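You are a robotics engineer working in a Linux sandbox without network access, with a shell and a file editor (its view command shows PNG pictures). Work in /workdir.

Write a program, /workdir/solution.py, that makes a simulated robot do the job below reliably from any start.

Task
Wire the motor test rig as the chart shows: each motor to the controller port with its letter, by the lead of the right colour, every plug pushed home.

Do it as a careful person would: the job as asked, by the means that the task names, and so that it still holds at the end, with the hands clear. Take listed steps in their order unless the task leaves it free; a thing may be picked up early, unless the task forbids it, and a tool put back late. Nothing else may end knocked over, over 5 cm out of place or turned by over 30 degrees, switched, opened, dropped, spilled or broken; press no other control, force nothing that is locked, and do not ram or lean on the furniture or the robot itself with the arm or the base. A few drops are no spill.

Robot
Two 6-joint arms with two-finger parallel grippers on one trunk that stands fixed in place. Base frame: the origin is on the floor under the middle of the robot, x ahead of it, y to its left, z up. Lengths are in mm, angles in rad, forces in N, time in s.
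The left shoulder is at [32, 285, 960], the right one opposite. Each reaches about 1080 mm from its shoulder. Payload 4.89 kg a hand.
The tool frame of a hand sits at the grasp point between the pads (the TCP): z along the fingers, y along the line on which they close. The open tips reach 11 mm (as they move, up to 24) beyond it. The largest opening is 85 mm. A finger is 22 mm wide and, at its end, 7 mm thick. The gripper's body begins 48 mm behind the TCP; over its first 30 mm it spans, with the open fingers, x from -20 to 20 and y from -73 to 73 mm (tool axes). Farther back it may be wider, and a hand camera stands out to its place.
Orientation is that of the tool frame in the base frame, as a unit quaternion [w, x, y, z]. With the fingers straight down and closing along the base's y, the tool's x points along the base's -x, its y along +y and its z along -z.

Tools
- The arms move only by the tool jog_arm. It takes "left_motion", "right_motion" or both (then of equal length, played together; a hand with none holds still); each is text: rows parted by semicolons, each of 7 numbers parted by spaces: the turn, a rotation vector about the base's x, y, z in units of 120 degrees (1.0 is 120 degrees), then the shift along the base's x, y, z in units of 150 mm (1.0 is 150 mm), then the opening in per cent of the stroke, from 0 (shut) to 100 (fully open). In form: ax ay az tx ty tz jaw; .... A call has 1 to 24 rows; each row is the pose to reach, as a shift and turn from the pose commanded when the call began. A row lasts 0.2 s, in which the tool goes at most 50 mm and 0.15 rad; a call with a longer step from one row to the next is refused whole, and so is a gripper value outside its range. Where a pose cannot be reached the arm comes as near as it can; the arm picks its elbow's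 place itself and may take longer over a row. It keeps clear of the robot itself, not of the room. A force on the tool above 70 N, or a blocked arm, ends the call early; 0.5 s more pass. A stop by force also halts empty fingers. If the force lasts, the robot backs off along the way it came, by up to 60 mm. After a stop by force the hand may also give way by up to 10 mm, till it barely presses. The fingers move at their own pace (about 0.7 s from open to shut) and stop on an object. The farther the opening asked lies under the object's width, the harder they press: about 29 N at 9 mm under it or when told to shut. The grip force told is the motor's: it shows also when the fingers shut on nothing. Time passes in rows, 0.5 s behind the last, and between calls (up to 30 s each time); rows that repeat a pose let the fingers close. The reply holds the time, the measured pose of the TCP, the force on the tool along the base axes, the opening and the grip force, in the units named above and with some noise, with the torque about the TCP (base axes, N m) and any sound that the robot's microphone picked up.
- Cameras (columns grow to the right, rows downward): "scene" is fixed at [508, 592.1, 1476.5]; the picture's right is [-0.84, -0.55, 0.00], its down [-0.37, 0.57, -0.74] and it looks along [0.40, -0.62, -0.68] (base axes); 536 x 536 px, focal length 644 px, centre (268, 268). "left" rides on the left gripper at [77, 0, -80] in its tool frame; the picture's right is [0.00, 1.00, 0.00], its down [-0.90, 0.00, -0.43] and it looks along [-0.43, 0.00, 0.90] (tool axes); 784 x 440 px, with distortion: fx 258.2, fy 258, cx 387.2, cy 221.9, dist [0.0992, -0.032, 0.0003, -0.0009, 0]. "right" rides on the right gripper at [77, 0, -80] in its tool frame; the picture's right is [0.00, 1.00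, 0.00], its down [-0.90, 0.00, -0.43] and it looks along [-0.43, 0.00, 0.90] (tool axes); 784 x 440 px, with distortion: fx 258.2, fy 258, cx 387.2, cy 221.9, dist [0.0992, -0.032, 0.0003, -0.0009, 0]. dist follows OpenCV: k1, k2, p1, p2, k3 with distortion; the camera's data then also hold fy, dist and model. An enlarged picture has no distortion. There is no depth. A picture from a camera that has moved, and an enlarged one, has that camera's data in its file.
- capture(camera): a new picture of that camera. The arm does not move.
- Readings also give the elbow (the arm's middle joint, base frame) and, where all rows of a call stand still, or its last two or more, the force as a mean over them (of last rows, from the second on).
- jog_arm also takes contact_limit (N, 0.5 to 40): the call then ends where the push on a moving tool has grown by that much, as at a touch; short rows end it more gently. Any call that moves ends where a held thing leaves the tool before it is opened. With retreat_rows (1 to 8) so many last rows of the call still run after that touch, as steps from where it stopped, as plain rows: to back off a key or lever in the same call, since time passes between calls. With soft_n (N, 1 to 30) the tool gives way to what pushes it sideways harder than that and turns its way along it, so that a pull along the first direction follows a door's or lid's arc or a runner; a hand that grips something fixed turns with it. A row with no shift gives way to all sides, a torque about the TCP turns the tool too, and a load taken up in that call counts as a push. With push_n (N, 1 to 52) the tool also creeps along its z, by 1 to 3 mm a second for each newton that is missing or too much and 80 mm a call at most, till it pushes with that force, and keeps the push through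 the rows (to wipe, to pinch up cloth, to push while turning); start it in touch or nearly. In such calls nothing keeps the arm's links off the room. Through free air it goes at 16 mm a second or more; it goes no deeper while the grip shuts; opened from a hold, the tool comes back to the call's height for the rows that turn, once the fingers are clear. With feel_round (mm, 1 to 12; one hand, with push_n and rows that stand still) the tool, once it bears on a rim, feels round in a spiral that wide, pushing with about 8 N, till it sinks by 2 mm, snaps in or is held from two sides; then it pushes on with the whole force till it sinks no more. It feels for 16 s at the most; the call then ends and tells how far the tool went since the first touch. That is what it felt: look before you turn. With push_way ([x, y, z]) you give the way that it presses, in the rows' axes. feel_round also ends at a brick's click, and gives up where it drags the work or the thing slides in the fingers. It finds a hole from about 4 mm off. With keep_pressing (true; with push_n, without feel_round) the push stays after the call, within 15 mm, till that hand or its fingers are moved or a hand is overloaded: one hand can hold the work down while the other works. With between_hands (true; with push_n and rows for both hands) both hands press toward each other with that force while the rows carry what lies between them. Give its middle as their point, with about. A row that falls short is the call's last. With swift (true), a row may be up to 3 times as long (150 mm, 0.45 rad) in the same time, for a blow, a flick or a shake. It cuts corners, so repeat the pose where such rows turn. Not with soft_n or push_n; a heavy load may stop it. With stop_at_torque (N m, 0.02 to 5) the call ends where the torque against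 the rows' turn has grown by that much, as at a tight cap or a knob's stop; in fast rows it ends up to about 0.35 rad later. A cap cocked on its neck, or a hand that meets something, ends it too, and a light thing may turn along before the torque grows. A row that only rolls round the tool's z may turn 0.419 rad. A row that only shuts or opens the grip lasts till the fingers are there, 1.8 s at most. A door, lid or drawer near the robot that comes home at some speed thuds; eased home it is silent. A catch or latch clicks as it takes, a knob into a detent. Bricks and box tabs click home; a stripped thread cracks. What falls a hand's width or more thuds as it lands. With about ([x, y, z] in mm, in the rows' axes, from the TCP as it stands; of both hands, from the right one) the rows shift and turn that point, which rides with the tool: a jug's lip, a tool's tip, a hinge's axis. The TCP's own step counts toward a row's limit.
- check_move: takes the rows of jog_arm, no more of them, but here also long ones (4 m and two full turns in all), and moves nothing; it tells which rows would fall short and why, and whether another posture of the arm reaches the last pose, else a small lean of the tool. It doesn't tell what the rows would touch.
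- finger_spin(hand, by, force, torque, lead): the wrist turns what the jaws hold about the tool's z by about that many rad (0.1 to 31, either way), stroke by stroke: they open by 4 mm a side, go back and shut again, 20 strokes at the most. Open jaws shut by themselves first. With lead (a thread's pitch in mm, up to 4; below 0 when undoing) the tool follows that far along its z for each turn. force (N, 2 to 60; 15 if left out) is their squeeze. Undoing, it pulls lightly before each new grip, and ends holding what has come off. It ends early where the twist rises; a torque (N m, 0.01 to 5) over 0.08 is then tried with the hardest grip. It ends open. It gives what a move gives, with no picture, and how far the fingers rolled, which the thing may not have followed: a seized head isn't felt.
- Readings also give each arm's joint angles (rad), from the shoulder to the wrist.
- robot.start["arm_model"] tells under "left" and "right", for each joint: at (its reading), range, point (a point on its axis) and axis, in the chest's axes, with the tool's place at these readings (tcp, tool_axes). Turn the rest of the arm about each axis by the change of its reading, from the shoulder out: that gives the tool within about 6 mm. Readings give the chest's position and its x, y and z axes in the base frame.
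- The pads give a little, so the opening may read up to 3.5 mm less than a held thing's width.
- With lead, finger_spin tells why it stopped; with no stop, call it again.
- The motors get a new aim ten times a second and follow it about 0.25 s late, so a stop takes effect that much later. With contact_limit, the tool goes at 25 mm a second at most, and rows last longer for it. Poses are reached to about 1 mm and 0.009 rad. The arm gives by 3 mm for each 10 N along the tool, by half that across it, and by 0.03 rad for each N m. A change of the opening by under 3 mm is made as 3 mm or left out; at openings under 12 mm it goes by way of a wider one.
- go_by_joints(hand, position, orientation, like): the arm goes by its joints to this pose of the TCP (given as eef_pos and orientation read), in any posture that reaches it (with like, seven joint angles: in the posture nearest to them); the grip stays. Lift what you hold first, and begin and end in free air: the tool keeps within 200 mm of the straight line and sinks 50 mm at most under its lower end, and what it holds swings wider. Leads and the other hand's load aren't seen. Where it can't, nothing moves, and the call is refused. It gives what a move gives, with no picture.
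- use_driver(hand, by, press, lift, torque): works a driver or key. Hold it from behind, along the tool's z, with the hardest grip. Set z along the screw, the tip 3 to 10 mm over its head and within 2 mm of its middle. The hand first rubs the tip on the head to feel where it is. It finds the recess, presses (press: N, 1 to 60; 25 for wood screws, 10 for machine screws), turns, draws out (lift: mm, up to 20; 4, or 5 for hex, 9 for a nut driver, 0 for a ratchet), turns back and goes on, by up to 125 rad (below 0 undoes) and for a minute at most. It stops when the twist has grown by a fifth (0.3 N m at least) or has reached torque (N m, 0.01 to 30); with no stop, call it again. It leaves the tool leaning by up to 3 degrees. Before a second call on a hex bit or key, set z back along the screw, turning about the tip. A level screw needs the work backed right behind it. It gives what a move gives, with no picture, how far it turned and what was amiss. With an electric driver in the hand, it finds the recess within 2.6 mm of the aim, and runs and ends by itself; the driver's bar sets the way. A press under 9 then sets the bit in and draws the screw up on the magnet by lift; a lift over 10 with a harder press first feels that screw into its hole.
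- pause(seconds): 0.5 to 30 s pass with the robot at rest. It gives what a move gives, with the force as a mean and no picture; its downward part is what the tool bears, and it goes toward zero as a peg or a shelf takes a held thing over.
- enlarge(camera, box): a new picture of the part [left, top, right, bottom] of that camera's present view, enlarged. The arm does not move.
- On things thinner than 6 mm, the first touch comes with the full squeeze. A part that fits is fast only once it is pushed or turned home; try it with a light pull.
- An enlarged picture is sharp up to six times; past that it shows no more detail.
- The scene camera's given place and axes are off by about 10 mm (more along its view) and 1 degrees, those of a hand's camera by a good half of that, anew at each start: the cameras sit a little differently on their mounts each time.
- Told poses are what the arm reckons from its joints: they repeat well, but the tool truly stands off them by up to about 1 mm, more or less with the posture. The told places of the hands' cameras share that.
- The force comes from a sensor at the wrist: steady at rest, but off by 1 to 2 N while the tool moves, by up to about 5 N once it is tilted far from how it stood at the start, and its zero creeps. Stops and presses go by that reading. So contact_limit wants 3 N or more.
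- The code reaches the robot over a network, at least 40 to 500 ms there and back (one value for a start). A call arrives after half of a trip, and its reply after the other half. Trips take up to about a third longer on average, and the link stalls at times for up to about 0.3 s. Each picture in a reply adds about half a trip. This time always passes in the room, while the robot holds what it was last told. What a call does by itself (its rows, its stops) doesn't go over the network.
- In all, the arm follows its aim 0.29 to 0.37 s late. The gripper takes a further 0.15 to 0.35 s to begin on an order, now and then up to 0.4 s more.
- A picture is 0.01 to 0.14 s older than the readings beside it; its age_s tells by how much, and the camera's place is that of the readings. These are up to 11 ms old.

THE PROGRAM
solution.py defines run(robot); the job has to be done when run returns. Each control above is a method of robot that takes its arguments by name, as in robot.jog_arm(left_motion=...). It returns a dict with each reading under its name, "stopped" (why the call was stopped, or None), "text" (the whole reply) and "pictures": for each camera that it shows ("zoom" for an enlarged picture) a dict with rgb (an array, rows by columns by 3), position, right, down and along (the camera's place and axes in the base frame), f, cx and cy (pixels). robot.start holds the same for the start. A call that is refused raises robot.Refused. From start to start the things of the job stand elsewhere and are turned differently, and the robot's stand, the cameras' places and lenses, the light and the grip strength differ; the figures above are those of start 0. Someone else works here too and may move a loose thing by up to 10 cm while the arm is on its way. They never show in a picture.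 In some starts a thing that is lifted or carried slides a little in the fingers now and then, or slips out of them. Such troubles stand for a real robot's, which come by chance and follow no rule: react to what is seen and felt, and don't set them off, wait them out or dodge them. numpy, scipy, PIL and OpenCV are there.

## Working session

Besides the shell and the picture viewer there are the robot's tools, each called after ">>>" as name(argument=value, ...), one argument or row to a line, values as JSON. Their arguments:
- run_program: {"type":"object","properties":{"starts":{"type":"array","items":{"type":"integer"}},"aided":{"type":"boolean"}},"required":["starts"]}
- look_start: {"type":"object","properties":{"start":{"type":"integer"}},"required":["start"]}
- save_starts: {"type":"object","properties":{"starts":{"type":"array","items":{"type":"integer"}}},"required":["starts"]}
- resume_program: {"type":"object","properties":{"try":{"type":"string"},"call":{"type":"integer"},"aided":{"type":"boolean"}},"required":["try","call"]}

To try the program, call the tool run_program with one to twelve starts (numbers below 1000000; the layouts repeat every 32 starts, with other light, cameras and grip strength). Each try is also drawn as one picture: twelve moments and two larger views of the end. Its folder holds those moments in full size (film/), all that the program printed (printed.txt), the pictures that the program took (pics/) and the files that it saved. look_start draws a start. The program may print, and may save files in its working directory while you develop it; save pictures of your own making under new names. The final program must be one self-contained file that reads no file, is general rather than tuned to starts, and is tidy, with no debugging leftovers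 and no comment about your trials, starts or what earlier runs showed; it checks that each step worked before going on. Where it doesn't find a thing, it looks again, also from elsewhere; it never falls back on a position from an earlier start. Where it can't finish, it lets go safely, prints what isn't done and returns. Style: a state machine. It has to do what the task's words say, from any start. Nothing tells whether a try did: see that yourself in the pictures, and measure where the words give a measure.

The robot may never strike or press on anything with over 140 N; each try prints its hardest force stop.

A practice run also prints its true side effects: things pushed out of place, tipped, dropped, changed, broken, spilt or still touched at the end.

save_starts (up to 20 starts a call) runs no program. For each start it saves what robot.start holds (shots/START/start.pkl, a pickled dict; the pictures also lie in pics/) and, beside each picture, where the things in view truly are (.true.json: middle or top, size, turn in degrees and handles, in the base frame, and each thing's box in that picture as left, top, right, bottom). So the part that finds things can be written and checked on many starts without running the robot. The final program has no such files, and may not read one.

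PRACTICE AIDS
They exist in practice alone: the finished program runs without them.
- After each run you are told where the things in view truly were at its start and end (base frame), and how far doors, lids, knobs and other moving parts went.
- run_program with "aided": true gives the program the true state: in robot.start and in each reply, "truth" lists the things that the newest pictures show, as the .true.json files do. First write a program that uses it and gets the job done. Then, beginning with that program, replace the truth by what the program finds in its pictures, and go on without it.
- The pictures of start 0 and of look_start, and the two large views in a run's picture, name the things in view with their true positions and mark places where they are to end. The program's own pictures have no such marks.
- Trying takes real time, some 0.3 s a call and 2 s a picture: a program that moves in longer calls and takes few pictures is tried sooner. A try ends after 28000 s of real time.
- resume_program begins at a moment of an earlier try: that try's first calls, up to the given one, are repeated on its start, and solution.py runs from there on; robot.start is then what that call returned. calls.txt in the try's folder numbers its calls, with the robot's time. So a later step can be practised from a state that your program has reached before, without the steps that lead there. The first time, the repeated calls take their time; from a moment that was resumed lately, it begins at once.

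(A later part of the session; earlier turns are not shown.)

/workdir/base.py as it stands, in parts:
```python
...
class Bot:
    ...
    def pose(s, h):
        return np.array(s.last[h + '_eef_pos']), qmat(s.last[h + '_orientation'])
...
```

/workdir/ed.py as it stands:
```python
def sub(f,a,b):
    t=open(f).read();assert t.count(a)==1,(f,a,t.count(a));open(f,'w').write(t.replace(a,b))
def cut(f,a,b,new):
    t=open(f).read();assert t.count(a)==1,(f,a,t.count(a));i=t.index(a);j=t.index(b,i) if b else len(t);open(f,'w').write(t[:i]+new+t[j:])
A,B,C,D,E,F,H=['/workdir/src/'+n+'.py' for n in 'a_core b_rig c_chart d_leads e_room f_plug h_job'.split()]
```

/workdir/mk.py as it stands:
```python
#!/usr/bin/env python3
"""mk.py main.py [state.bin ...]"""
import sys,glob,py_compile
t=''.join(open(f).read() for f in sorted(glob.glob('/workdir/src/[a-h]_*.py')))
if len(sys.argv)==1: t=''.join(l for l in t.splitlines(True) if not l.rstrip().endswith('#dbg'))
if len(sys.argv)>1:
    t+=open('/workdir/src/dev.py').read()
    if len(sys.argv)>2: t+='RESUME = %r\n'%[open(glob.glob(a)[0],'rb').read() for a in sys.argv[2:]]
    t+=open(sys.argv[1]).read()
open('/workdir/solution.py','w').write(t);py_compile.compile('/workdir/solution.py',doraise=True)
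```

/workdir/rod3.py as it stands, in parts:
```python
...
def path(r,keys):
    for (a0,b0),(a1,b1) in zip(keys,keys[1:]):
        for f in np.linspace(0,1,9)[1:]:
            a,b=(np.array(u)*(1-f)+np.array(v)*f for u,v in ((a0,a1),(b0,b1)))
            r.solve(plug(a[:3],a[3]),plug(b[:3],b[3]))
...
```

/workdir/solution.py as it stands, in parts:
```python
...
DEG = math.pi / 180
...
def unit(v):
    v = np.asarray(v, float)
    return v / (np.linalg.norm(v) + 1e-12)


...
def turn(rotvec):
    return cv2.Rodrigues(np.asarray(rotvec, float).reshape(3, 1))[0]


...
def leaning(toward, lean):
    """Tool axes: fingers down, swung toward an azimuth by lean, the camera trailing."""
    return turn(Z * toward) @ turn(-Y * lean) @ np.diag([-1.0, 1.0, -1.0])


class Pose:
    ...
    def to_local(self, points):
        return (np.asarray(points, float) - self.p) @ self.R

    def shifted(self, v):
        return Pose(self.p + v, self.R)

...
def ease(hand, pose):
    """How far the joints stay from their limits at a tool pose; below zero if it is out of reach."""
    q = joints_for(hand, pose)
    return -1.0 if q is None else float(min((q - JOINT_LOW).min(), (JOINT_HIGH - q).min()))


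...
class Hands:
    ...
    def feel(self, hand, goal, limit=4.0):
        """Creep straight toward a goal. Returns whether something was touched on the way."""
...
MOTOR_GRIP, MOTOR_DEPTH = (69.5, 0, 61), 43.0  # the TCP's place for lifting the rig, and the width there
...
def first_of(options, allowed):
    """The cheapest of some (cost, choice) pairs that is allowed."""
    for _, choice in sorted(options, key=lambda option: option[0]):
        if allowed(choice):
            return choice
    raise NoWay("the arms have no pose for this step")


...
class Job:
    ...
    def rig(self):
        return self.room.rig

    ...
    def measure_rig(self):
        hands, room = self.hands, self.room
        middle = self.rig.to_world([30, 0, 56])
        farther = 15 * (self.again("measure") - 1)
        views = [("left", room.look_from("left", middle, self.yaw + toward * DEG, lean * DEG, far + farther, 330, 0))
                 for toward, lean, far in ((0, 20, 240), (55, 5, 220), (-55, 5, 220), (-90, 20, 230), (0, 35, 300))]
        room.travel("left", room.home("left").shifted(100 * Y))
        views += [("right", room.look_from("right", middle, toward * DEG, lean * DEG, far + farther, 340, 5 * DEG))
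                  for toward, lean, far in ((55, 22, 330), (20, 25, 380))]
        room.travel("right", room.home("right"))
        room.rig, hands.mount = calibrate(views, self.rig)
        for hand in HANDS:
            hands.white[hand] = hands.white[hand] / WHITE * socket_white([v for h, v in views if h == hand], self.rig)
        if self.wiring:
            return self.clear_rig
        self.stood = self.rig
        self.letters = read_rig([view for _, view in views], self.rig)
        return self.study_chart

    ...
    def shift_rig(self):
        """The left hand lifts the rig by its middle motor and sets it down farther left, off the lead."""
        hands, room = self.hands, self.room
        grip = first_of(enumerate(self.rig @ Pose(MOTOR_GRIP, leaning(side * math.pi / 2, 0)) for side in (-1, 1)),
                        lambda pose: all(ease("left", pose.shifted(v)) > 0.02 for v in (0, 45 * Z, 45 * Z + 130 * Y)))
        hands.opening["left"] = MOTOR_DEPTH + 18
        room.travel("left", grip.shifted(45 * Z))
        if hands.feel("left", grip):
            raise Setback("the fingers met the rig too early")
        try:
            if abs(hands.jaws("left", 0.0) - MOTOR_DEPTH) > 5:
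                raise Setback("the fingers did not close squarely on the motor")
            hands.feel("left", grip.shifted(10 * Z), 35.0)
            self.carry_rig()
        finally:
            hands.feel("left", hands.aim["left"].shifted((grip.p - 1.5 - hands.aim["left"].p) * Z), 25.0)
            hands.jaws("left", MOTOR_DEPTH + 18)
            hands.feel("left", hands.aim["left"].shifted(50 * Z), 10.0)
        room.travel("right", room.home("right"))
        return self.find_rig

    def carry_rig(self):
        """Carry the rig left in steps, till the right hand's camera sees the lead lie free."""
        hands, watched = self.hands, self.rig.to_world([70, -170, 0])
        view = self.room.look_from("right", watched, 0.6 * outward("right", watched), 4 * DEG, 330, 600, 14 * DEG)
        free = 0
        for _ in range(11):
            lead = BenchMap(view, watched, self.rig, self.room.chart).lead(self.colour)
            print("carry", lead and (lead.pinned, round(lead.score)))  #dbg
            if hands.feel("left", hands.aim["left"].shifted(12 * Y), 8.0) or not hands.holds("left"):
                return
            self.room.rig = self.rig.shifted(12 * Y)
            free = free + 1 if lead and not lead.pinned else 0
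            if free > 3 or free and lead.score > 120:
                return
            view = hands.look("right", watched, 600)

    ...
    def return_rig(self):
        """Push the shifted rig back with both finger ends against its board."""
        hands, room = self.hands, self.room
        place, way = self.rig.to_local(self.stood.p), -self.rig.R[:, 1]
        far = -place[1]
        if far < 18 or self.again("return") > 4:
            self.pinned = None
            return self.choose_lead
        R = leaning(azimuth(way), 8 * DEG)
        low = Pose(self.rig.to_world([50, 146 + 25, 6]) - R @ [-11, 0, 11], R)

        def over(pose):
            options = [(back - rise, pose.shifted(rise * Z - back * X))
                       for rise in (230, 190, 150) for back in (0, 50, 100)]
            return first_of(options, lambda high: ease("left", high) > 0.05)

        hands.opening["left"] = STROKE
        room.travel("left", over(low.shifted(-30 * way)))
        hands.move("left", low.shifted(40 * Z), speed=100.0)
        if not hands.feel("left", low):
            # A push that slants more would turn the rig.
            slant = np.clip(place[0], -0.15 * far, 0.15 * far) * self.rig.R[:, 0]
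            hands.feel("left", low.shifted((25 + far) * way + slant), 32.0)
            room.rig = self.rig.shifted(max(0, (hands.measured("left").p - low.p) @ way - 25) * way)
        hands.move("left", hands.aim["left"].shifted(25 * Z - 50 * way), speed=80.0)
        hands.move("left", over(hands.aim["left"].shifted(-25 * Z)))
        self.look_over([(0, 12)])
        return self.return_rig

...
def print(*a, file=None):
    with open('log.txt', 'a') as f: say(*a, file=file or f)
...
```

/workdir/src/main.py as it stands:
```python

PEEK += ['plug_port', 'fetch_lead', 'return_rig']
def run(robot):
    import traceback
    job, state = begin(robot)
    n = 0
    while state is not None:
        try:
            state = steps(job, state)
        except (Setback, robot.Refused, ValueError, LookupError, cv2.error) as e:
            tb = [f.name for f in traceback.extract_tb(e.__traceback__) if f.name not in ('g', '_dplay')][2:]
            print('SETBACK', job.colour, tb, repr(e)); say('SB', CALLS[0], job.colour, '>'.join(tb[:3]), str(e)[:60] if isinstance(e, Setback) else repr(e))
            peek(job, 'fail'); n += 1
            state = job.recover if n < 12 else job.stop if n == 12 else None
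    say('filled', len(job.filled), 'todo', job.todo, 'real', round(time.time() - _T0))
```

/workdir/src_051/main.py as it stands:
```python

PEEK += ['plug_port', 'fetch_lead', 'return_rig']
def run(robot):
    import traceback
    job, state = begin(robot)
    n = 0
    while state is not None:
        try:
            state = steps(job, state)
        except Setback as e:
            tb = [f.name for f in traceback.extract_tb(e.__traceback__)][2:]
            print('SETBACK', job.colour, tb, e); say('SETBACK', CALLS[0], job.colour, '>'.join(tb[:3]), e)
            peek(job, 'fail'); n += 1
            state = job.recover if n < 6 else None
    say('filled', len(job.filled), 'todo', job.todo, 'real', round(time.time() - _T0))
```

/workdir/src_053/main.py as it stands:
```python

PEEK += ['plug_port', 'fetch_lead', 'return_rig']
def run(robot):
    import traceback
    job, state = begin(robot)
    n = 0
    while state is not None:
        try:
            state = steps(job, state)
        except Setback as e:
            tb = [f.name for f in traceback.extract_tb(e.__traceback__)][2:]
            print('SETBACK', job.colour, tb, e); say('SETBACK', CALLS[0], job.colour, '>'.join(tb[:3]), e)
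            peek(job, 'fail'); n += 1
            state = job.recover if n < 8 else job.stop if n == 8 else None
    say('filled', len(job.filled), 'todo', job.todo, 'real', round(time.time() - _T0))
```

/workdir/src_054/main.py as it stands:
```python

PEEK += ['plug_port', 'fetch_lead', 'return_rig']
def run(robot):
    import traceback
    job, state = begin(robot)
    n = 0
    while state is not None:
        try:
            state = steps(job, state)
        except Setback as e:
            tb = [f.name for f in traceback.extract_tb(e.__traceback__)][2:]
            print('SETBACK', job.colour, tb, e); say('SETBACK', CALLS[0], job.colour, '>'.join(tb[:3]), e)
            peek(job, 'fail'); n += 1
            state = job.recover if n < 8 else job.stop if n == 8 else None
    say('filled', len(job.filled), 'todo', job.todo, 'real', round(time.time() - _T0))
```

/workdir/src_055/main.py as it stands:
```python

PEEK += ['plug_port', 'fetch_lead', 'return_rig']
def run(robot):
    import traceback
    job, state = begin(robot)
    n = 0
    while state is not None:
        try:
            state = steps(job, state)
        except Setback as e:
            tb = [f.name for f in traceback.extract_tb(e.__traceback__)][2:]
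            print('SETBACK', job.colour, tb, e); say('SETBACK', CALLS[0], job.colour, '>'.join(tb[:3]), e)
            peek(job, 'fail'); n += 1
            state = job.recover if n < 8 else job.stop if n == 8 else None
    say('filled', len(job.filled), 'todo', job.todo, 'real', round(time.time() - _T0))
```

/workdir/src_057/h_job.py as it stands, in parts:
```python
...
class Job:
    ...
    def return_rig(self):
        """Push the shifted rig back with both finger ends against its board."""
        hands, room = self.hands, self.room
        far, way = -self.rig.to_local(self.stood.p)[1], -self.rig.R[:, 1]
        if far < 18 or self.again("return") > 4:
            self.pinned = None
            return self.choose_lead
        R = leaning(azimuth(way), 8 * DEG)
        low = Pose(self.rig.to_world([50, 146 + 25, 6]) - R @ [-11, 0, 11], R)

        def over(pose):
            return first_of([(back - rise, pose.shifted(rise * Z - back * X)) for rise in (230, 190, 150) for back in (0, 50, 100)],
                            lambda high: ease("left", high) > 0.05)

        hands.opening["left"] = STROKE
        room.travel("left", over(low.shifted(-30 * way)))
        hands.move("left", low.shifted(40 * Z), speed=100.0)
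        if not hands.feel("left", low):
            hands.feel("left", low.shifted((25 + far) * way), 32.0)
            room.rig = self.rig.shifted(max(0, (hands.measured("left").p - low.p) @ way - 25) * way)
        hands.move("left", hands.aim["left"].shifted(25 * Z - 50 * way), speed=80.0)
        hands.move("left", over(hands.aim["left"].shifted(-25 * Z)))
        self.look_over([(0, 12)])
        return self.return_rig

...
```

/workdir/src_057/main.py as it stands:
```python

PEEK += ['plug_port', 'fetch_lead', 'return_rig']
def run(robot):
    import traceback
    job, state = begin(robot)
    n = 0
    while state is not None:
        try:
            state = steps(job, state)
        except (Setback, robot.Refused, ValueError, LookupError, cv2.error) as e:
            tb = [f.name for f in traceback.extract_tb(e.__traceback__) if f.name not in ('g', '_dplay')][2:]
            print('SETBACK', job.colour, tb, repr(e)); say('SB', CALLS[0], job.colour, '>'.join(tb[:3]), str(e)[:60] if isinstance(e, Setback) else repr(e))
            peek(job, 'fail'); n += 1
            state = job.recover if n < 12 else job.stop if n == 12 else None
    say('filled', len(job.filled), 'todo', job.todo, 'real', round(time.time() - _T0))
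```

>>> run_program(
  starts=[143,130,135,138,142,112,113,114,115,116,117,118],
)

```text
start 143: the program ran to its end; ended at 998 s after 512 calls; force stops 0; side effects: none; picture: runs/058_start143/film.png
truly, at the start (base frame, mm): red lead middle [884.0, 34.0, 752.0]; red plug middle [971.0, 3.0, 755.0], turned -32.0 degrees; red plug middle [955.0, -27.0, 755.0], turned -35.0 degrees; green lead middle [843.0, -56.0, 752.0]; green plug middle [934.0, -77.0, 755.0], turned -31.0 degrees; green plug middle [920.0, -108.0, 755.0], turned -15.0 degrees; blue lead middle [970.0, -216.0, 752.0]; blue plug middle [1059.0, -189.0, 755.0], turned 10.0 degrees; blue plug middle [1062.0, -223.0, 755.0], turned 17.0 degrees; yellow lead middle [851.0, -232.0, 753.0]; yellow plug middle [931.0, -180.0, 755.0], turned 18.0 degrees; yellow plug middle [946.0, -228.0, 755.0], turned -165.0 degrees; white lead middle [755.0, -325.0, 752.0]; white plug middle [847.0, -314.0, 755.0], turned -10.0 degrees; white plug middle [845.0, -347.0, 755.0], turned 3.0 degrees; motor test rig middle [805.0, 152.0, 784.0], turned -104.0 degrees
truly, at the end (base frame, mm): red lead middle [752.0, 188.0, 882.0]; red plug middle [803.0, 159.0, 822.0], turned 73.0 degrees; red plug middle [763.0, 243.0, 798.0], turned 75.0 degrees; green lead middle [743.0, 132.0, 886.0]; green plug middle [775.0, 48.0, 822.0], turned 74.0 degrees; green plug middle [754.0, 208.0, 798.0], turned 74.0 degrees; blue lead middle [765.0, 239.0, 885.0]; blue plug middle [832.0, 269.0, 822.0], turned 76.0 degrees; blue plug middle [745.0, 174.0, 798.0], turned 76.0 degrees; yellow lead middle [741.0, 119.0, 896.0]; yellow plug middle [736.0, 139.0, 798.0], turned -104.0 degrees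; yellow plug middle [789.0, 104.0, 822.0], turned -105.0 degrees; white lead middle [749.0, 170.0, 888.0]; white plug middle [818.0, 214.0, 822.0], turned 77.0 degrees; white plug middle [727.0, 104.0, 798.0], turned 77.0 degrees; motor test rig middle [780.0, 165.0, 783.0], turned -104.0 degrees
truly, parts that move: laptop lid turns from 0 (shut) to 115 (open) degrees: -0 at the start, -0 to -0 on the way, -0 at the end
filled 10 todo [] real 1808

start 130: the program ran to its end; ended at 1008 s after 522 calls; force stops 0; side effects: none; picture: runs/058_start130/film.png
truly, at the start (base frame, mm): red lead middle [747.0, 29.0, 752.0]; red plug middle [832.0, 65.0, 755.0], turned 14.0 degrees; red plug middle [840.0, 32.0, 755.0], turned 27.0 degrees; green lead middle [609.0, -76.0, 752.0]; green plug middle [691.0, -30.0, 755.0], turned 8.0 degrees; green plug middle [702.0, -62.0, 755.0], turned -16.0 degrees; blue lead middle [782.0, -42.0, 752.0]; blue plug middle [874.0, -27.0, 755.0], turned -5.0 degrees; blue plug middle [873.0, -61.0, 755.0], turned -26.0 degrees; yellow lead middle [841.0, -80.0, 752.0]; yellow plug middle [937.0, -77.0, 755.0], turned -26.0 degrees; yellow plug middle [920.0, -107.0, 755.0], turned -84.0 degrees; white lead middle [712.0, -229.0, 752.0]; white plug middle [804.0, -212.0, 755.0], turned -7.0 degrees; white plug middle [804.0, -246.0, 755.0], turned 6.0 degrees; motor test rig middle [706.0, 215.0, 783.0], turned -91.0 degrees
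truly, at the end (base frame, mm): red lead middle [682.0, 226.0, 840.0]; red plug middle [730.0, 215.0, 822.0], turned 87.0 degrees; red plug middle [672.0, 288.0, 798.0], turned 91.0 degrees; green lead middle [674.0, 150.0, 858.0]; green plug middle [727.0, 101.0, 823.0], turned 86.0 degrees; green plug middle [671.0, 252.0, 798.0], turned 90.0 degrees; blue lead middle [713.0, 252.0, 882.0]; blue plug middle [733.0, 329.0, 822.0], turned 91.0 degrees; blue plug middle [669.0, 216.0, 798.0], turned -90.0 degrees; yellow lead middle [670.0, 142.0, 850.0]; yellow plug middle [729.0, 158.0, 822.0], turned 87.0 degrees; yellow plug middle [669.0, 180.0, 798.0], turned 91.0 degrees; white lead middle [673.0, 232.0, 869.0]; white plug middle [732.0, 272.0, 822.0], turned 91.0 degrees; white plug middle [668.0, 145.0, 798.0], turned 88.0 degrees; motor test rig middle [706.0, 215.0, 783.0], turned -91.0 degrees
SB 143 yellow let_hang>together>go something slipped in the left fingers
filled 10 todo [] real 2533

start 135: the program ran to its end; ended at 985 s after 514 calls; force stops 0; side effects: none; picture: runs/058_start135/film.png
truly, at the start (base frame, mm): red lead middle [824.0, 157.0, 753.0]; red plug middle [911.0, 124.0, 755.0], turned 113.0 degrees; red plug middle [893.0, 95.0, 755.0], turned 17.0 degrees; green lead middle [864.0, -24.0, 753.0]; green plug middle [917.0, 60.0, 755.0], turned 49.0 degrees; green plug middle [960.0, -4.0, 755.0], turned -154.0 degrees; blue lead middle [941.0, -43.0, 754.0]; blue plug middle [1035.0, -62.0, 755.0], turned -104.0 degrees; blue plug middle [1014.0, -98.0, 755.0], turned -115.0 degrees; yellow lead middle [789.0, -114.0, 752.0]; yellow plug middle [879.0, -119.0, 755.0], turned -23.0 degrees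; yellow plug middle [879.0, -135.0, 755.0], turned -15.0 degrees; white lead middle [822.0, -165.0, 752.0]; white plug middle [915.0, -172.0, 755.0], turned -26.0 degrees; white plug middle [906.0, -205.0, 755.0], turned -8.0 degrees
truly, at the end (base frame, mm): red lead middle [863.0, 354.0, 886.0]; red plug middle [917.0, 331.0, 822.0], turned 84.0 degrees; red plug middle [863.0, 407.0, 798.0], turned 86.0 degrees; green lead middle [863.0, 280.0, 883.0]; green plug middle [860.0, 371.0, 798.0], turned -94.0 degrees; green plug middle [909.0, 217.0, 822.0], turned -97.0 degrees; blue lead middle [864.0, 402.0, 885.0]; blue plug middle [926.0, 445.0, 823.0], turned 86.0 degrees; blue plug middle [857.0, 335.0, 799.0], turned 86.0 degrees; yellow lead middle [862.0, 288.0, 896.0]; yellow plug middle [854.0, 300.0, 798.0], turned -94.0 degrees; yellow plug middle [913.0, 274.0, 822.0], turned -94.0 degrees; white lead middle [863.0, 333.0, 888.0]; white plug middle [922.0, 387.0, 822.0], turned 87.0 degrees; white plug middle [852.0, 264.0, 798.0], turned 86.0 degrees; motor test rig middle [893.0, 333.0, 783.0], turned -94.0 degrees
filled 10 todo [] real 1819

start 138: the program ran to its end; ended at 876 s after 454 calls; force stops 0; side effects: none; picture: runs/058_start138/film.png
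truly, at the start (base frame, mm): red lead middle [679.0, -13.0, 752.0]; red plug middle [762.0, 30.0, 755.0], turned 14.0 degrees; red plug middle [772.0, -2.0, 755.0], turned 28.0 degrees; green lead middle [731.0, -73.0, 753.0]; green plug middle [831.0, -60.0, 755.0], turned 71.0 degrees; green plug middle [805.0, -137.0, 763.0], turned -80.0 degrees; blue lead middle [814.0, -113.0, 754.0]; blue plug middle [875.0, -42.0, 755.0], turned -52.0 degrees; blue plug middle [895.0, -69.0, 755.0], turned -9.0 degrees; yellow lead middle [882.0, -161.0, 754.0]; yellow plug middle [971.0, -184.0, 755.0], turned 67.0 degrees; yellow plug middle [960.0, -214.0, 755.0], turned 53.0 degrees; white lead middle [881.0, -237.0, 752.0]; white plug middle [967.0, -273.0, 755.0], turned -39.0 degrees; white plug middle [949.0, -301.0, 755.0], turned -26.0 degrees; motor test rig middle [786.0, 212.0, 783.0], turned -93.0 degrees
truly, at the end (base frame, mm): red lead middle [766.0, 208.0, 863.0]; red plug middle [753.0, 286.0, 798.0], turned 85.0 degrees; red plug middle [810.0, 211.0, 822.0], turned -93.0 degrees; green lead middle [756.0, 179.0, 869.0]; green plug middle [752.0, 250.0, 798.0], turned -92.0 degrees; green plug middle [803.0, 97.0, 822.0], turned -95.0 degrees; blue lead middle [761.0, 275.0, 887.0]; blue plug middle [750.0, 214.0, 798.0], turned -94.0 degrees; blue plug middle [817.0, 325.0, 822.0], turned -93.0 degrees; yellow lead middle [784.0, 118.0, 848.0]; yellow plug middle [807.0, 154.0, 822.0], turned 89.0 degrees; yellow plug middle [748.0, 178.0, 798.0], turned -95.0 degrees; white lead middle [760.0, 203.0, 891.0]; white plug middle [813.0, 267.0, 822.0], turned 88.0 degrees; white plug middle [745.0, 142.0, 798.0], turned 88.0 degrees; motor test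 rig middle [786.0, 212.0, 783.0], turned -93.0 degrees
filled 10 todo [] real 1670

start 142: the program ran to its end; ended at 1025 s after 548 calls; force stops 0; side effects: none; picture: runs/058_start142/film.png
truly, at the start (base frame, mm): red lead middle [793.0, 83.0, 752.0]; red plug middle [879.0, 49.0, 755.0], turned -57.0 degrees; red plug middle [861.0, 20.0, 755.0], turned -32.0 degrees; green lead middle [840.0, -70.0, 752.0]; green plug middle [927.0, -40.0, 755.0], turned 11.0 degrees; green plug middle [934.0, -73.0, 755.0], turned 13.0 degrees; blue lead middle [726.0, -126.0, 752.0]; blue plug middle [816.0, -101.0, 755.0], turned 26.0 degrees; blue plug middle [819.0, -135.0, 755.0], turned -4.0 degrees; yellow lead middle [838.0, -158.0, 752.0]; yellow plug middle [934.0, -157.0, 755.0], turned -18.0 degrees; yellow plug middle [918.0, -186.0, 755.0], turned -45.0 degrees; white lead middle [680.0, -283.0, 752.0]; white plug middle [750.0, -221.0, 755.0], turned 24.0 degrees; white plug middle [768.0, -250.0, 755.0], turned 37.0 degrees; laptop lid middle [952.0, -532.0, 776.0], turned to -0.0 degrees (shut 0.0, open 115.0)
truly, at the end (base frame, mm): red lead middle [761.0, 242.0, 870.0]; red plug middle [795.0, 257.0, 822.0], turned 102.0 degrees; red plug middle [721.0, 314.0, 798.0], turned -78.0 degrees; green lead middle [759.0, 216.0, 885.0]; green plug middle [819.0, 146.0, 822.0], turned 101.0 degrees; green plug middle [729.0, 279.0, 798.0], turned 101.0 degrees; blue lead middle [744.0, 303.0, 893.0]; blue plug middle [771.0, 368.0, 822.0], turned 102.0 degrees; blue plug middle [736.0, 244.0, 798.0], turned 103.0 degrees; yellow lead middle [766.0, 203.0, 899.0]; yellow plug middle [743.0, 209.0, 798.0], turned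 -78.0 degrees; yellow plug middle [807.0, 201.0, 822.0], turned -79.0 degrees; white lead middle [738.0, 249.0, 883.0]; white plug middle [783.0, 313.0, 822.0], turned 103.0 degrees; white plug middle [751.0, 174.0, 798.0], turned 103.0 degrees; motor test rig middle [771.0, 252.0, 783.0], turned -78.0 degrees
truly, parts that move: laptop lid turns from 0 (shut) to 115 (open) degrees: -0 at the start, -0 to -0 on the way, -0 at the end
filled 10 todo [] real 1843

start 112: the program ran to its end; ended at 940 s after 468 calls; force stops 0; side effects: none; picture: runs/058_start112/film.png
truly, at the start (base frame, mm): red lead middle [636.0, -40.0, 752.0]; red plug middle [721.0, -3.0, 755.0], turned 10.0 degrees; red plug middle [729.0, -36.0, 755.0], turned -19.0 degrees; green lead middle [752.0, -42.0, 752.0]; green plug middle [835.0, 2.0, 755.0], turned 6.0 degrees; green plug middle [828.0, -31.0, 755.0], turned -45.0 degrees; blue lead middle [767.0, -108.0, 752.0]; blue plug middle [854.0, -73.0, 755.0], turned 7.0 degrees; blue plug middle [860.0, -107.0, 755.0], turned 18.0 degrees; yellow lead middle [854.0, -206.0, 752.0]; yellow plug middle [937.0, -164.0, 755.0], turned 21.0 degrees; yellow plug middle [947.0, -196.0, 755.0], turned 15.0 degrees; white lead middle [750.0, -295.0, 752.0]; white plug middle [838.0, -264.0, 755.0], turned 3.0 degrees; white plug middle [843.0, -297.0, 755.0], turned 16.0 degrees; motor test rig middle [737.0, 233.0, 783.0], turned -90.0 degrees
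truly, at the end (base frame, mm): red lead middle [706.0, 250.0, 885.0]; red plug middle [762.0, 233.0, 822.0], turned 88.0 degrees; red plug middle [701.0, 305.0, 798.0], turned 89.0 degrees; green lead middle [719.0, 183.0, 838.0]; green plug middle [761.0, 119.0, 822.0], turned -92.0 degrees; green plug middle [701.0, 269.0, 798.0], turned 89.0 degrees; blue lead middle [710.0, 296.0, 889.0]; blue plug middle [762.0, 347.0, 822.0], turned 91.0 degrees; blue plug middle [701.0, 234.0, 798.0], turned 91.0 degrees; yellow lead middle [708.0, 167.0, 879.0]; yellow plug middle [702.0, 197.0, 798.0], turned -89.0 degrees; yellow plug middle [762.0, 176.0, 822.0], turned -90.0 degrees; white lead middle [704.0, 233.0, 883.0]; white plug middle [701.0, 162.0, 798.0], turned -89.0 degrees; white plug middle [762.0, 290.0, 822.0], turned -88.0 degrees; motor test rig middle [737.0, 233.0, 783.0], turned -90.0 degrees
truly, parts that move: laptop lid turns from 0 (shut) to 115 (open) degrees: -0 at the start, -0 to -0 on the way, -0 at the end
filled 10 todo [] real 2029

start 113: the program ran to its end; ended at 877 s after 456 calls; force stops 0; side effects: none; picture: runs/058_start113/film.png
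truly, at the start (base frame, mm): red lead middle [613.0, -54.0, 752.0]; red plug middle [692.0, -5.0, 755.0], turned 17.0 degrees; red plug middle [705.0, -37.0, 755.0], turned 5.0 degrees; green lead middle [776.0, -63.0, 752.0]; green plug middle [868.0, -47.0, 755.0], turned -7.0 degrees; green plug middle [867.0, -81.0, 755.0], turned 6.0 degrees; blue lead middle [839.0, -216.0, 752.0]; blue plug middle [909.0, -155.0, 755.0], turned 27.0 degrees; blue plug middle [926.0, -184.0, 755.0], turned 36.0 degrees; yellow lead middle [656.0, -244.0, 752.0]; yellow plug middle [737.0, -198.0, 755.0], turned 18.0 degrees; yellow plug middle [748.0, -230.0, 755.0], turned 14.0 degrees; white lead middle [746.0, -272.0, 753.0]; white plug middle [842.0, -268.0, 755.0], turned 155.0 degrees; white plug middle [829.0, -299.0, 755.0], turned -42.0 degrees; motor test rig middle [719.0, 218.0, 783.0], turned -106.0 degrees
truly, at the end (base frame, mm): red lead middle [691.0, 242.0, 883.0]; red plug middle [705.0, 297.0, 798.0], turned -106.0 degrees; red plug middle [742.0, 211.0, 822.0], turned -107.0 degrees; green lead middle [677.0, 185.0, 883.0]; green plug middle [710.0, 102.0, 822.0], turned 72.0 degrees; green plug middle [694.0, 262.0, 798.0], turned 73.0 degrees; blue lead middle [700.0, 279.0, 885.0]; blue plug middle [684.0, 228.0, 798.0], turned -105.0 degrees; blue plug middle [774.0, 321.0, 822.0], turned -105.0 degrees; yellow lead middle [679.0, 169.0, 895.0]; yellow plug middle [675.0, 193.0, 798.0], turned -106.0 degrees; yellow plug middle [726.0, 156.0, 822.0], turned -106.0 degrees; white lead middle [688.0, 241.0, 871.0]; white plug middle [758.0, 266.0, 822.0], turned 74.0 degrees; white plug middle [664.0, 159.0, 798.0], turned 73.0 degrees; motor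 test rig middle [719.0, 218.0, 783.0], turned -106.0 degrees
truly, parts that move: laptop lid turns from 0 (shut) to 115 (open) degrees: -0 at the start, -0 to -0 on the way, -0 at the end
filled 10 todo [] real 1829

start 114: the program ran to its end; ended at 862 s after 448 calls; force stops 0; side effects: none; picture: runs/058_start114/film.png
truly, at the start (base frame, mm): red lead middle [712.0, 39.0, 752.0]; red plug middle [794.0, 82.0, 755.0], turned 16.0 degrees; red plug middle [804.0, 50.0, 755.0], turned 0.0 degrees; green lead middle [877.0, -35.0, 752.0]; green plug middle [966.0, -7.0, 755.0], turned 0.0 degrees; green plug middle [970.0, -40.0, 755.0], turned 13.0 degrees; blue lead middle [920.0, -142.0, 752.0]; blue plug middle [995.0, -112.0, 755.0], turned 65.0 degrees; blue plug middle [1015.0, -140.0, 755.0], turned 29.0 degrees; yellow lead middle [771.0, -168.0, 752.0]; yellow plug middle [864.0, -165.0, 755.0], turned 13.0 degrees; yellow plug middle [859.0, -198.0, 755.0], turned -9.0 degrees; white lead middle [840.0, -223.0, 752.0]; white plug middle [934.0, -220.0, 755.0], turned -11.0 degrees; white plug middle [928.0, -253.0, 755.0], turned -9.0 degrees; motor test rig middle [826.0, 279.0, 783.0], turned -100.0 degrees
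truly, at the end (base frame, mm): red lead middle [796.0, 305.0, 885.0]; red plug middle [850.0, 275.0, 822.0], turned 79.0 degrees; red plug middle [803.0, 355.0, 798.0], turned 81.0 degrees; green lead middle [791.0, 240.0, 882.0]; green plug middle [831.0, 162.0, 822.0], turned 79.0 degrees; green plug middle [797.0, 320.0, 798.0], turned 80.0 degrees; blue lead middle [793.0, 349.0, 874.0]; blue plug middle [792.0, 285.0, 798.0], turned -99.0 degrees; blue plug middle [869.0, 387.0, 822.0], turned -98.0 degrees; yellow lead middle [789.0, 206.0, 881.0]; yellow plug middle [785.0, 249.0, 799.0], turned -99.0 degrees; yellow plug middle [841.0, 218.0, 822.0], turned -100.0 degrees; white lead middle [791.0, 288.0, 882.0]; white plug middle [860.0, 331.0, 822.0], turned 82.0 degrees; white plug middle [779.0, 214.0, 798.0], turned 81.0 degrees; motor test rig middle [826.0, 279.0, 783.0], turned -100.0 degrees
truly, parts that move: laptop lid turns from 0 (shut) to 115 (open) degrees: -0 at the start, -0 to -0 on the way, -0 at the end
SB 52 green let_hang>together>go something slipped in the right fingers
filled 10 todo [] real 1854

start 115: the program ran to its end; ended at 903 s after 440 calls; force stops 0; side effects: none; picture: runs/058_start115/film.png
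truly, at the start (base frame, mm): red lead middle [839.0, -3.0, 752.0]; red plug middle [920.0, 43.0, 755.0], turned 21.0 degrees; red plug middle [931.0, 11.0, 755.0], turned 34.0 degrees; green lead middle [769.0, -96.0, 752.0]; green plug middle [857.0, -66.0, 755.0], turned 6.0 degrees; green plug middle [862.0, -100.0, 755.0], turned -8.0 degrees; blue lead middle [971.0, -134.0, 752.0]; blue plug middle [1053.0, -90.0, 755.0], turned 14.0 degrees; blue plug middle [1063.0, -122.0, 755.0], turned 28.0 degrees; yellow lead middle [963.0, -198.0, 752.0]; yellow plug middle [1039.0, -173.0, 755.0], turned -123.0 degrees; yellow plug middle [1058.0, -202.0, 755.0], turned 4.0 degrees; white lead middle [826.0, -220.0, 752.0]; white plug middle [919.0, -218.0, 755.0], turned 51.0 degrees; white plug middle [914.0, -251.0, 755.0], turned 0.0 degrees; motor test rig middle [865.0, 257.0, 783.0], turned -97.0 degrees
truly, at the end (base frame, mm): red lead middle [842.0, 278.0, 891.0]; red plug middle [838.0, 332.0, 798.0], turned -98.0 degrees; red plug middle [890.0, 254.0, 822.0], turned -98.0 degrees; green lead middle [830.0, 218.0, 884.0]; green plug middle [875.0, 141.0, 822.0], turned 81.0 degrees; green plug middle [834.0, 296.0, 798.0], turned 82.0 degrees; blue lead middle [843.0, 321.0, 887.0]; blue plug middle [829.0, 261.0, 798.0], turned -97.0 degrees; blue plug middle [903.0, 367.0, 822.0], turned -97.0 degrees; yellow lead middle [866.0, 164.0, 843.0]; yellow plug middle [882.0, 197.0, 822.0], turned 83.0 degrees; yellow plug middle [825.0, 225.0, 798.0], turned -99.0 degrees; white lead middle [834.0, 262.0, 885.0]; white plug middle [896.0, 310.0, 823.0], turned 83.0 degrees; white plug middle [821.0, 190.0, 798.0], turned 83.0 degrees; motor test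 rig middle [865.0, 257.0, 783.0], turned -97.0 degrees
filled 10 todo [] real 1624

start 116: the program ran to its end; ended at 883 s after 462 calls; force stops 0; side effects: none; picture: runs/058_start116/film.png
truly, at the start (base frame, mm): red lead middle [784.0, 70.0, 752.0]; red plug middle [872.0, 39.0, 755.0], turned -32.0 degrees; red plug middle [855.0, 10.0, 755.0], turned -15.0 degrees; green lead middle [888.0, -19.0, 754.0]; green plug middle [941.0, 60.0, 755.0], turned 116.0 degrees; green plug middle [977.0, 19.0, 755.0], turned 128.0 degrees; blue lead middle [889.0, -60.0, 754.0]; blue plug middle [981.0, -59.0, 755.0], turned 172.0 degrees; blue plug middle [979.0, -76.0, 755.0], turned 25.0 degrees; yellow lead middle [987.0, -132.0, 752.0]; yellow plug middle [1073.0, -168.0, 755.0], turned -41.0 degrees; yellow plug middle [1055.0, -196.0, 755.0], turned -14.0 degrees; white lead middle [913.0, -238.0, 752.0]; white plug middle [1003.0, -210.0, 755.0], turned 0.0 degrees; white plug middle [1006.0, -244.0, 755.0], turned 13.0 degrees; motor test rig middle [870.0, 262.0, 783.0], turned -80.0 degrees
truly, at the end (base frame, mm): red lead middle [836.0, 276.0, 889.0]; red plug middle [823.0, 326.0, 798.0], turned -80.0 degrees; red plug middle [894.0, 266.0, 822.0], turned -82.0 degrees; green lead middle [868.0, 206.0, 841.0]; green plug middle [913.0, 153.0, 822.0], turned 97.0 degrees; green plug middle [829.0, 291.0, 798.0], turned -81.0 degrees; blue lead middle [827.0, 318.0, 884.0]; blue plug middle [835.0, 256.0, 798.0], turned -79.0 degrees; blue plug middle [875.0, 378.0, 822.0], turned -80.0 degrees; yellow lead middle [856.0, 200.0, 894.0]; yellow plug middle [904.0, 209.0, 822.0], turned 99.0 degrees; yellow plug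 middle [841.0, 220.0, 798.0], turned 100.0 degrees; white lead middle [837.0, 259.0, 884.0]; white plug middle [885.0, 322.0, 822.0], turned 100.0 degrees; white plug middle [847.0, 185.0, 798.0], turned 100.0 degrees; motor test rig middle [870.0, 262.0, 783.0], turned -80.0 degrees
truly, parts that move: laptop lid turns from 0 (shut) to 115 (open) degrees: -0 at the start, -0 to -0 on the way, -0 at the end
filled 10 todo [] real 1773

start 117: the program ran to its end; ended at 1010 s after 510 calls; force stops 0; side effects: none; picture: runs/058_start117/film.png
truly, at the start (base frame, mm): red lead middle [858.0, 182.0, 752.0]; red plug middle [951.0, 185.0, 755.0], turned -7.0 degrees; red plug middle [946.0, 151.0, 755.0], turned 6.0 degrees; green lead middle [874.0, 114.0, 752.0]; green plug middle [967.0, 110.0, 755.0], turned -20.0 degrees; green plug middle [959.0, 77.0, 755.0], turned -7.0 degrees; blue lead middle [746.0, -28.0, 752.0]; blue plug middle [835.0, -1.0, 755.0], turned 6.0 degrees; blue plug middle [838.0, -35.0, 755.0], turned 9.0 degrees; yellow lead middle [957.0, -84.0, 752.0]; yellow plug middle [1040.0, -40.0, 755.0], turned 16.0 degrees; yellow plug middle [1049.0, -73.0, 755.0], turned 20.0 degrees; white lead middle [915.0, -176.0, 754.0]; white plug middle [989.0, -120.0, 755.0], turned 41.0 degrees; white plug middle [1005.0, -148.0, 755.0], turned -153.0 degrees; motor test rig middle [806.0, 359.0, 783.0], turned -77.0 degrees
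truly, at the end (base frame, mm): red lead middle [773.0, 365.0, 865.0]; red plug middle [833.0, 371.0, 822.0], turned 102.0 degrees; red plug middle [759.0, 428.0, 798.0], turned 104.0 degrees; green lead middle [792.0, 300.0, 871.0]; green plug middle [858.0, 260.0, 822.0], turned 101.0 degrees; green plug middle [766.0, 392.0, 798.0], turned 103.0 degrees; blue lead middle [777.0, 401.0, 883.0]; blue plug middle [807.0, 482.0, 822.0], turned 103.0 degrees; blue plug middle [774.0, 357.0, 798.0], turned -77.0 degrees; yellow lead middle [802.0, 278.0, 882.0]; yellow plug middle [782.0, 322.0, 798.0], turned -77.0 degrees; yellow plug middle [846.0, 315.0, 822.0], turned -77.0 degrees; white lead middle [774.0, 364.0, 878.0]; white plug middle [820.0, 426.0, 822.0], turned 104.0 degrees; white plug middle [789.0, 287.0, 798.0], turned 103.0 degrees; motor test rig middle [809.0, 365.0, 783.0], turned -77.0 degrees
truly, parts that move: laptop lid turns from 0 (shut) to 115 (open) degrees: -0 at the start, -0 to -0 on the way, -0 at the end
filled 10 todo [] real 1804

start 118: the program ran to its end; ended at 940 s after 489 calls; force stops 0; side effects: none; picture: runs/058_start118/film.png
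truly, at the start (base frame, mm): red lead middle [761.0, 46.0, 752.0]; red plug middle [833.0, 105.0, 755.0], turned 30.0 degrees; red plug middle [849.0, 75.0, 755.0], turned 43.0 degrees; green lead middle [867.0, -11.0, 752.0]; green plug middle [937.0, 51.0, 755.0], turned 23.0 degrees; green plug middle [955.0, 22.0, 755.0], turned 43.0 degrees; blue lead middle [885.0, -80.0, 753.0]; blue plug middle [965.0, -69.0, 755.0], turned 140.0 degrees; blue plug middle [977.0, -101.0, 755.0], turned 9.0 degrees; yellow lead middle [802.0, -108.0, 752.0]; yellow plug middle [895.0, -97.0, 755.0], turned 35.0 degrees; yellow plug middle [892.0, -131.0, 755.0], turned -2.0 degrees; white lead middle [814.0, -200.0, 752.0]; white plug middle [903.0, -171.0, 755.0], turned 1.0 degrees; white plug middle [907.0, -205.0, 755.0], turned 14.0 degrees; motor test rig middle [807.0, 320.0, 783.0], turned -89.0 degrees
truly, at the end (base frame, mm): red lead middle [783.0, 331.0, 856.0]; red plug middle [769.0, 391.0, 798.0], turned -88.0 degrees; red plug middle [831.0, 320.0, 822.0], turned -90.0 degrees; green lead middle [778.0, 253.0, 855.0]; green plug middle [770.0, 354.0, 798.0], turned -88.0 degrees; green plug middle [834.0, 206.0, 823.0], turned -91.0 degrees; blue lead middle [836.0, 355.0, 855.0]; blue plug middle [771.0, 319.0, 798.0], turned 92.0 degrees; blue plug middle [828.0, 434.0, 822.0], turned 90.0 degrees; yellow lead middle [786.0, 258.0, 893.0]; yellow plug middle [832.0, 263.0, 822.0], turned 90.0 degrees; yellow plug middle [772.0, 283.0, 798.0], turned 91.0 degrees; white lead middle [778.0, 335.0, 852.0]; white plug middle [773.0, 247.0, 798.0], turned -89.0 degrees; white plug middle [830.0, 377.0, 822.0], turned -88.0 degrees; motor test rig middle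 [807.0, 320.0, 783.0], turned -89.0 degrees
SB 54 green let_hang>together>go something slipped in the left fingers
filled 10 todo [] real 1991
```

```bash
cd /workdir && f=runs/058_start143; grep -nE "(look over|carry |pinned |return_rig)" $f/log.txt | cut -c1-150; ls $f | grep -E "return"; grep -n "return_rig" -A14 $f/moves.txt | head -40 | cut -c1-260
```

```text
5:pinned [(np.float64(151.3), 'red'), (np.float64(109.6), 'red')]
7:carry (True, 150)
8:carry (True, 158)
9:carry (True, 178)
10:carry (True, 190)
11:carry (True, 216)
12:carry (True, 244)
13:carry (True, 242)
14:carry (True, 243)
15:carry (False, 244)
19:pinned []
130:-- return_rig red call 328 pic 85 t 625.4
131:look over [0 1 3 4 5 6 7 8 9] {np.int64(4), np.int64(5), np.int64(6)} [-25.5    6.06  -0.67]
132:-- return_rig red call 338 pic 86 t 651.7
211:look over [1 3 4 5 6 8 9] set() [-26.74   6.83  -0.67]
212:look over [1 2 3 5 7 8] set() [-24.09   5.24  -0.67]
213:look over [0 1 2 3 4 5 7 8 9] set() [-26.22   7.91  -0.67]
peek_338_return_rig.jpg
peek_339_return_rig.jpg
state_328_return_rig.bin
state_338_return_rig.bin
251:#329 629.5 rt867 go<move<travel<return_rig left 15 [865.3 464.9 993.4] [864.1 465.8 993.1] F [ 0.4 -0.4 -0.7] gap 85.3   
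252:#330 632.5 rt869 go<move<return_rig<steps left 11 [858.2 435.7 803.4] [857.  436.1 803.4] F [ 0.6  0.2 -0.3] gap 85.3   
253:#331 634.9 rt871 feel<return_rig<steps<run left 8 [858.2 435.7 763.4] [856.9 436.  763.6] F [ 0.   0.2 -0.6] gap 85.3 {'contact_limit': 4.0}  
254:#332 641.0 rt898 feel<return_rig<steps<run left 24 [843.2 306.5 763.4] [842.4 311.4 764.5] F [ 2.9 10.4  0.5] gap 85.3 {'contact_limit': 32.0}  
255:#333 642.8 rt902 go<move<return_rig<steps left 5 [854.9 355.2 788.4] [853.1 355.6 788.8] F [ 0.1 -0.1  0.1] gap 85.3   
256:#334 644.8 rt904 go<move<return_rig<steps left 6 [854.9 355.2 993.4] [853.4 355.5 993.3] F [ 0.2 -0.2 -0.6] gap 85.3   
257-#335 648.9 rt907 go<move<travel<look_from left 16 [ 681.8  187.1 1143.7] [ 680.2  187.5 1143.8] F [ 0.2  0.1 -0.7] gap 85.3   
258-#337 651.7 rt911 go<move<travel<look_over left 8 [ 545.7  400.  1038. ] [ 544.2  400.  1038.1] F [-0.2 -0.4 -0.2] gap 85.3   
259-#340 654.6 rt917 go<move<travel<look_from right 8 [ 771.4 -308.8  991.5] [ 771.5 -308.9  990.8] F [-0.3  0.2 -0.3] gap 84.8   
260-#342 657.7 rt922 go<move<travel<grip_cord right 8 [ 788.3 -344.2  816.7] [ 788.2 -343.8  816. ] F [-0.1  0.7 -0.3] gap 14.3   
261-#344 659.4 rt924 go<move<grip_cord<pick_cord right 3 [ 788.4 -343.7  782.7] [ 788.2 -344.   782.6] F [0.4 0.2 0.5] gap 14.3   
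262-#345 660.8 rt927 feel<grip_cord<pick_cord<steps right 4 [ 788.4 -343.7  763.7] [ 788.  -343.9  774.6] F [0.  0.1 1.4] gap 14.3 {'contact_limit': 4.0} stopped in row 4 (right hand): the force on the tool changed by as much as was asked; the commanded pose n
263-#346 661.8 rt928 go<move<grip_cord<pick_cord right 1 [ 788.  -343.9  775.3] [ 788.  -344.   774.7] F [-0.2  0.   0.1] gap 14.3   
264-#347 663.6 rt934 jaws<grip_cord<pick_cord<steps right 3 [ 788.  -343.9  775.3] [ 788.1 -344.   775.7] F [ 0.1  0.3 -0.4] gap 3.2   
265-#348 665.3 rt940 go<move<pick_cord<steps right 4 [ 788.  -343.9  820.3] [ 788.6 -343.7  820.6] F [ 0.1  0.4 -0.4] gap 3.2   
266-#349 669.7 rt957 go<move<travel<lift_lead right 18 [ 760.7  -80.  1098. ] [ 760.6  -79.9 1098.1] F [-0.2  0.1 -0.3] gap 3.2   
267-#350 673.1 rt965 go<move<travel<look_from left 13 [ 612.   -11.1 1057. ] [ 610.4  -11.  1057.4] F [ 0.9  0.3 -0.3] gap 60.5   
268-#352 676.6 rt975 go<move<travel<look_from left 12 [ 718.9  116.2 1057. ] [ 717.2  116.9 1056.9] F [ 0.7 -0.4 -0.3] gap 60.5   
269-#354 678.8 rt983 go<move<take_hanging<take_first right 5 [ 760.7  -80.  1105. ] [ 760.4  -79.8 1105.2] F [-0.7  0.   0.1] gap 3.2   
270-#355 680.6 rt988 go<move<take_hanging<take_first right 5 [ 760.7  -80.  1112. ] [ 760.6  -79.9 1111.9] F [-0.1  0.1  0.4] gap 3.2   
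```

```bash
cd /workdir && cat st.py | head -30; ls runs/058_start143 | grep state | head -8
```

```text
exec(open('lib.py').read())
import zlib,io
class _U(pickle.Unpickler):
    def persistent_load(self, k): return None if k == 'robot' else globals()[k[1:]]
def state(f): return _U(io.BytesIO(zlib.decompress(open(glob.glob(f)[0],'rb').read()))).load()[0]

def cases(kind):
    import re
    out=[]
    for f in sorted(glob.glob('runs/*/log.txt')):
        run=f.split('/')[1]
        if run<'024': continue
        for l in open(f):
            w=l.split()
            if re.match('-- '+kind,l): out.append((run,int(w[4]),int(w[6]),w[2]))
    return out
state_000_find_rig.bin
state_002_measure_rig.bin
state_018_study_chart.bin
state_020_clear_rig.bin
state_032_shift_rig.bin
state_059_find_rig.bin
state_061_measure_rig.bin
state_077_clear_rig.bin
```

View /workdir/runs/058_start143/film.png

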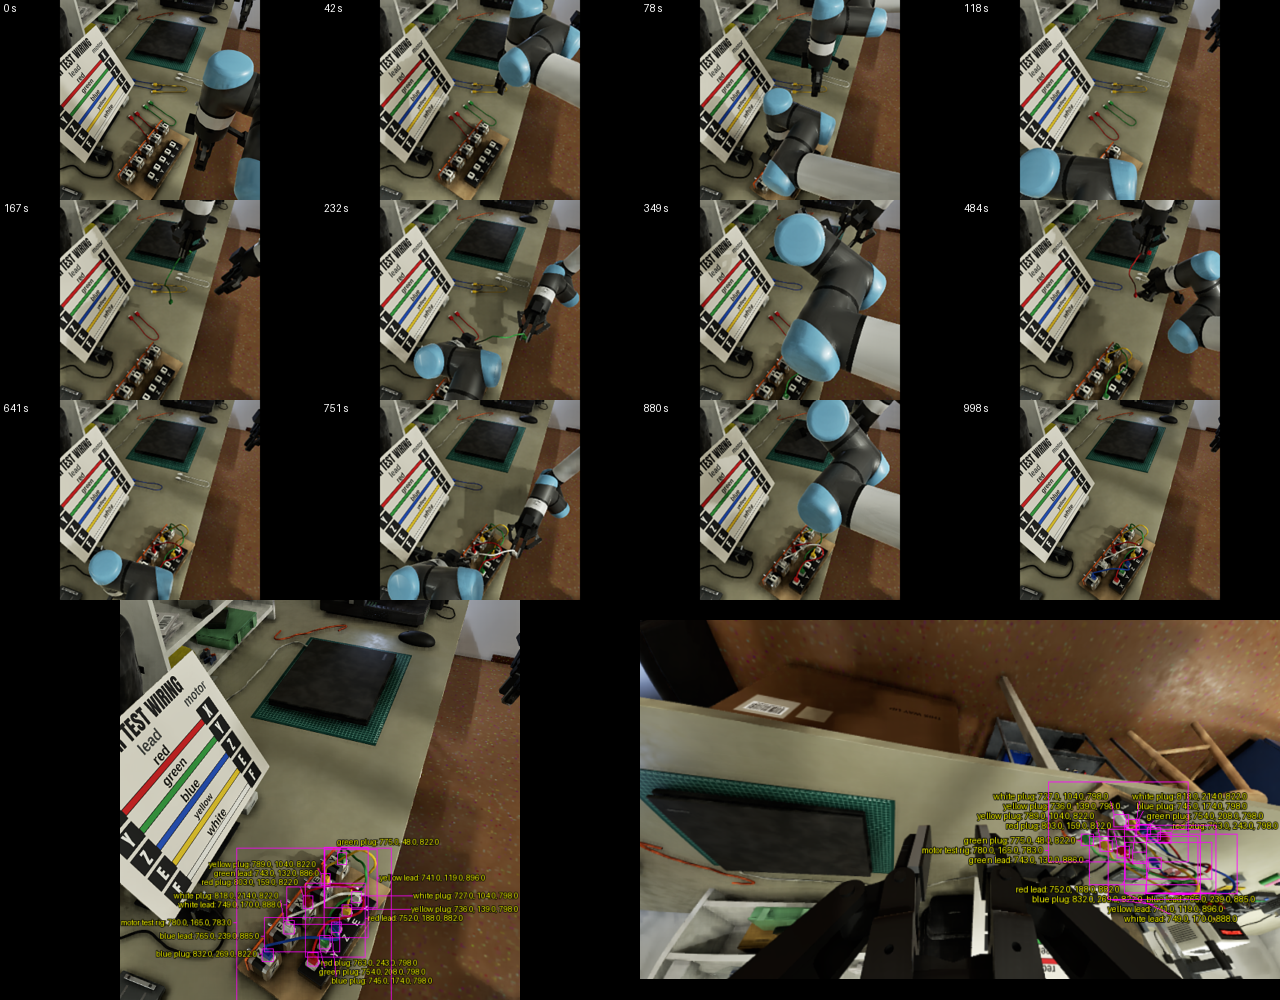

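```bash
cd /workdir && cat > /tmp/e3.py <<'E'
import sys; sys.path.insert(0,'/workdir')
from ed import *
sub(H,'''        place, way = self.rig.to_local(self.stood.p), -self.rig.R[:, 1]
        far = -place[1]
''','''        far, way = -self.rig.to_local(self.stood.p)[1], -self.rig.R[:, 1]
''')
sub(H,'''            # A push that slants more would turn the rig.
            slant = np.clip(place[0], -0.15 * far, 0.15 * far) * self.rig.R[:, 0]
            hands.feel("left", low.shifted((25 + far) * way + slant), 32.0)
''','''            hands.feel("left", low.shifted((25 + far) * way), 32.0)
''')
sub(H,'''        hands, room = self.hands, self.room
        grip = first_of(enumerate(self.rig @ Pose(MOTOR_GRIP, leaning(side * math.pi / 2, 0)) for side in (-1, 1)),
                        lambda pose: all(ease("left", pose.shifted(v)) > 0.02 for v in (0, 45 * Z, 45 * Z + 130 * Y)))
''','''        hands, room = self.hands, self.room
        # The rig is pushed back along its own length, so it is carried nearly that way too.
        way = unit(Y + self.rig.R[:, 1])
        grip = first_of(enumerate(self.rig @ Pose(MOTOR_GRIP, leaning(side * math.pi / 2, 0)) for side in (-1, 1)),
                        lambda pose: all(ease("left", pose.shifted(v)) > 0.02 for v in (0, 45 * Z, 45 * Z + 130 * way)))
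''')
sub(H,'self.carry_rig()','self.carry_rig(12 * way)')
sub(H,'def carry_rig(self):','def carry_rig(self, step):')
sub(H,'hands.aim["left"].shifted(12 * Y), 8.0)','hands.aim["left"].shifted(step), 8.0)')
sub(H,'self.rig.shifted(12 * Y)','self.rig.shifted(step)')
E
python3 /tmp/e3.py && awk 'length>120 && !/#dbg$/ {print FILENAME":"FNR": "$0}' src/[a-h]_*.py; ./mk.py && python3 - <<'E'
import solution as s, numpy as np, math
from solution import *
# reach of the shift for any rig place
for x in (700,760,820,860,900):
  row=[]
  for y in (150,250,360):
    for yaw in (-16,0,16):
        R=turn(Z*yaw*DEG); rig=Pose(np.array([x,y,750])-35*R[:,0],R); way=unit(Y+R[:,1])
        f=lambda w:max(min(ease('left',(rig@Pose(MOTOR_GRIP,leaning(sd*math.pi/2,0))).shifted(v)) for v in (0,45*Z,45*Z+130*w)) for sd in (-1,1))
        row.append('%.2f/%.2f'%(f(Y),f(way)))
  print(x,*row)
E
```

```text
700 0.93/0.93 0.93/0.93 0.93/0.93 0.93/0.93 0.93/0.93 0.93/0.93 0.93/0.93 0.93/0.93 0.93/0.93
760 0.89/0.89 0.90/0.90 0.92/0.92 0.93/0.93 0.93/0.93 0.93/0.93 0.93/0.93 0.93/0.93 0.93/0.93
820 0.61/0.61 0.62/0.62 0.64/0.64 0.76/0.76 0.76/0.76 0.78/0.78 0.84/0.76 0.83/0.83 0.84/0.85
860 0.35/0.35 0.36/0.36 0.39/0.39 0.54/0.54 0.54/0.54 0.56/0.56 0.64/0.53 0.63/0.63 0.63/0.64
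900 -1.00/-1.00 -1.00/-1.00 -1.00/-1.00 0.23/0.22 0.24/0.24 0.27/0.27 0.37/0.21 0.36/0.36 0.36/0.38
```

```bash
cd /workdir && ./mk.py src/main.py && echo ok
```

```text
ok
```

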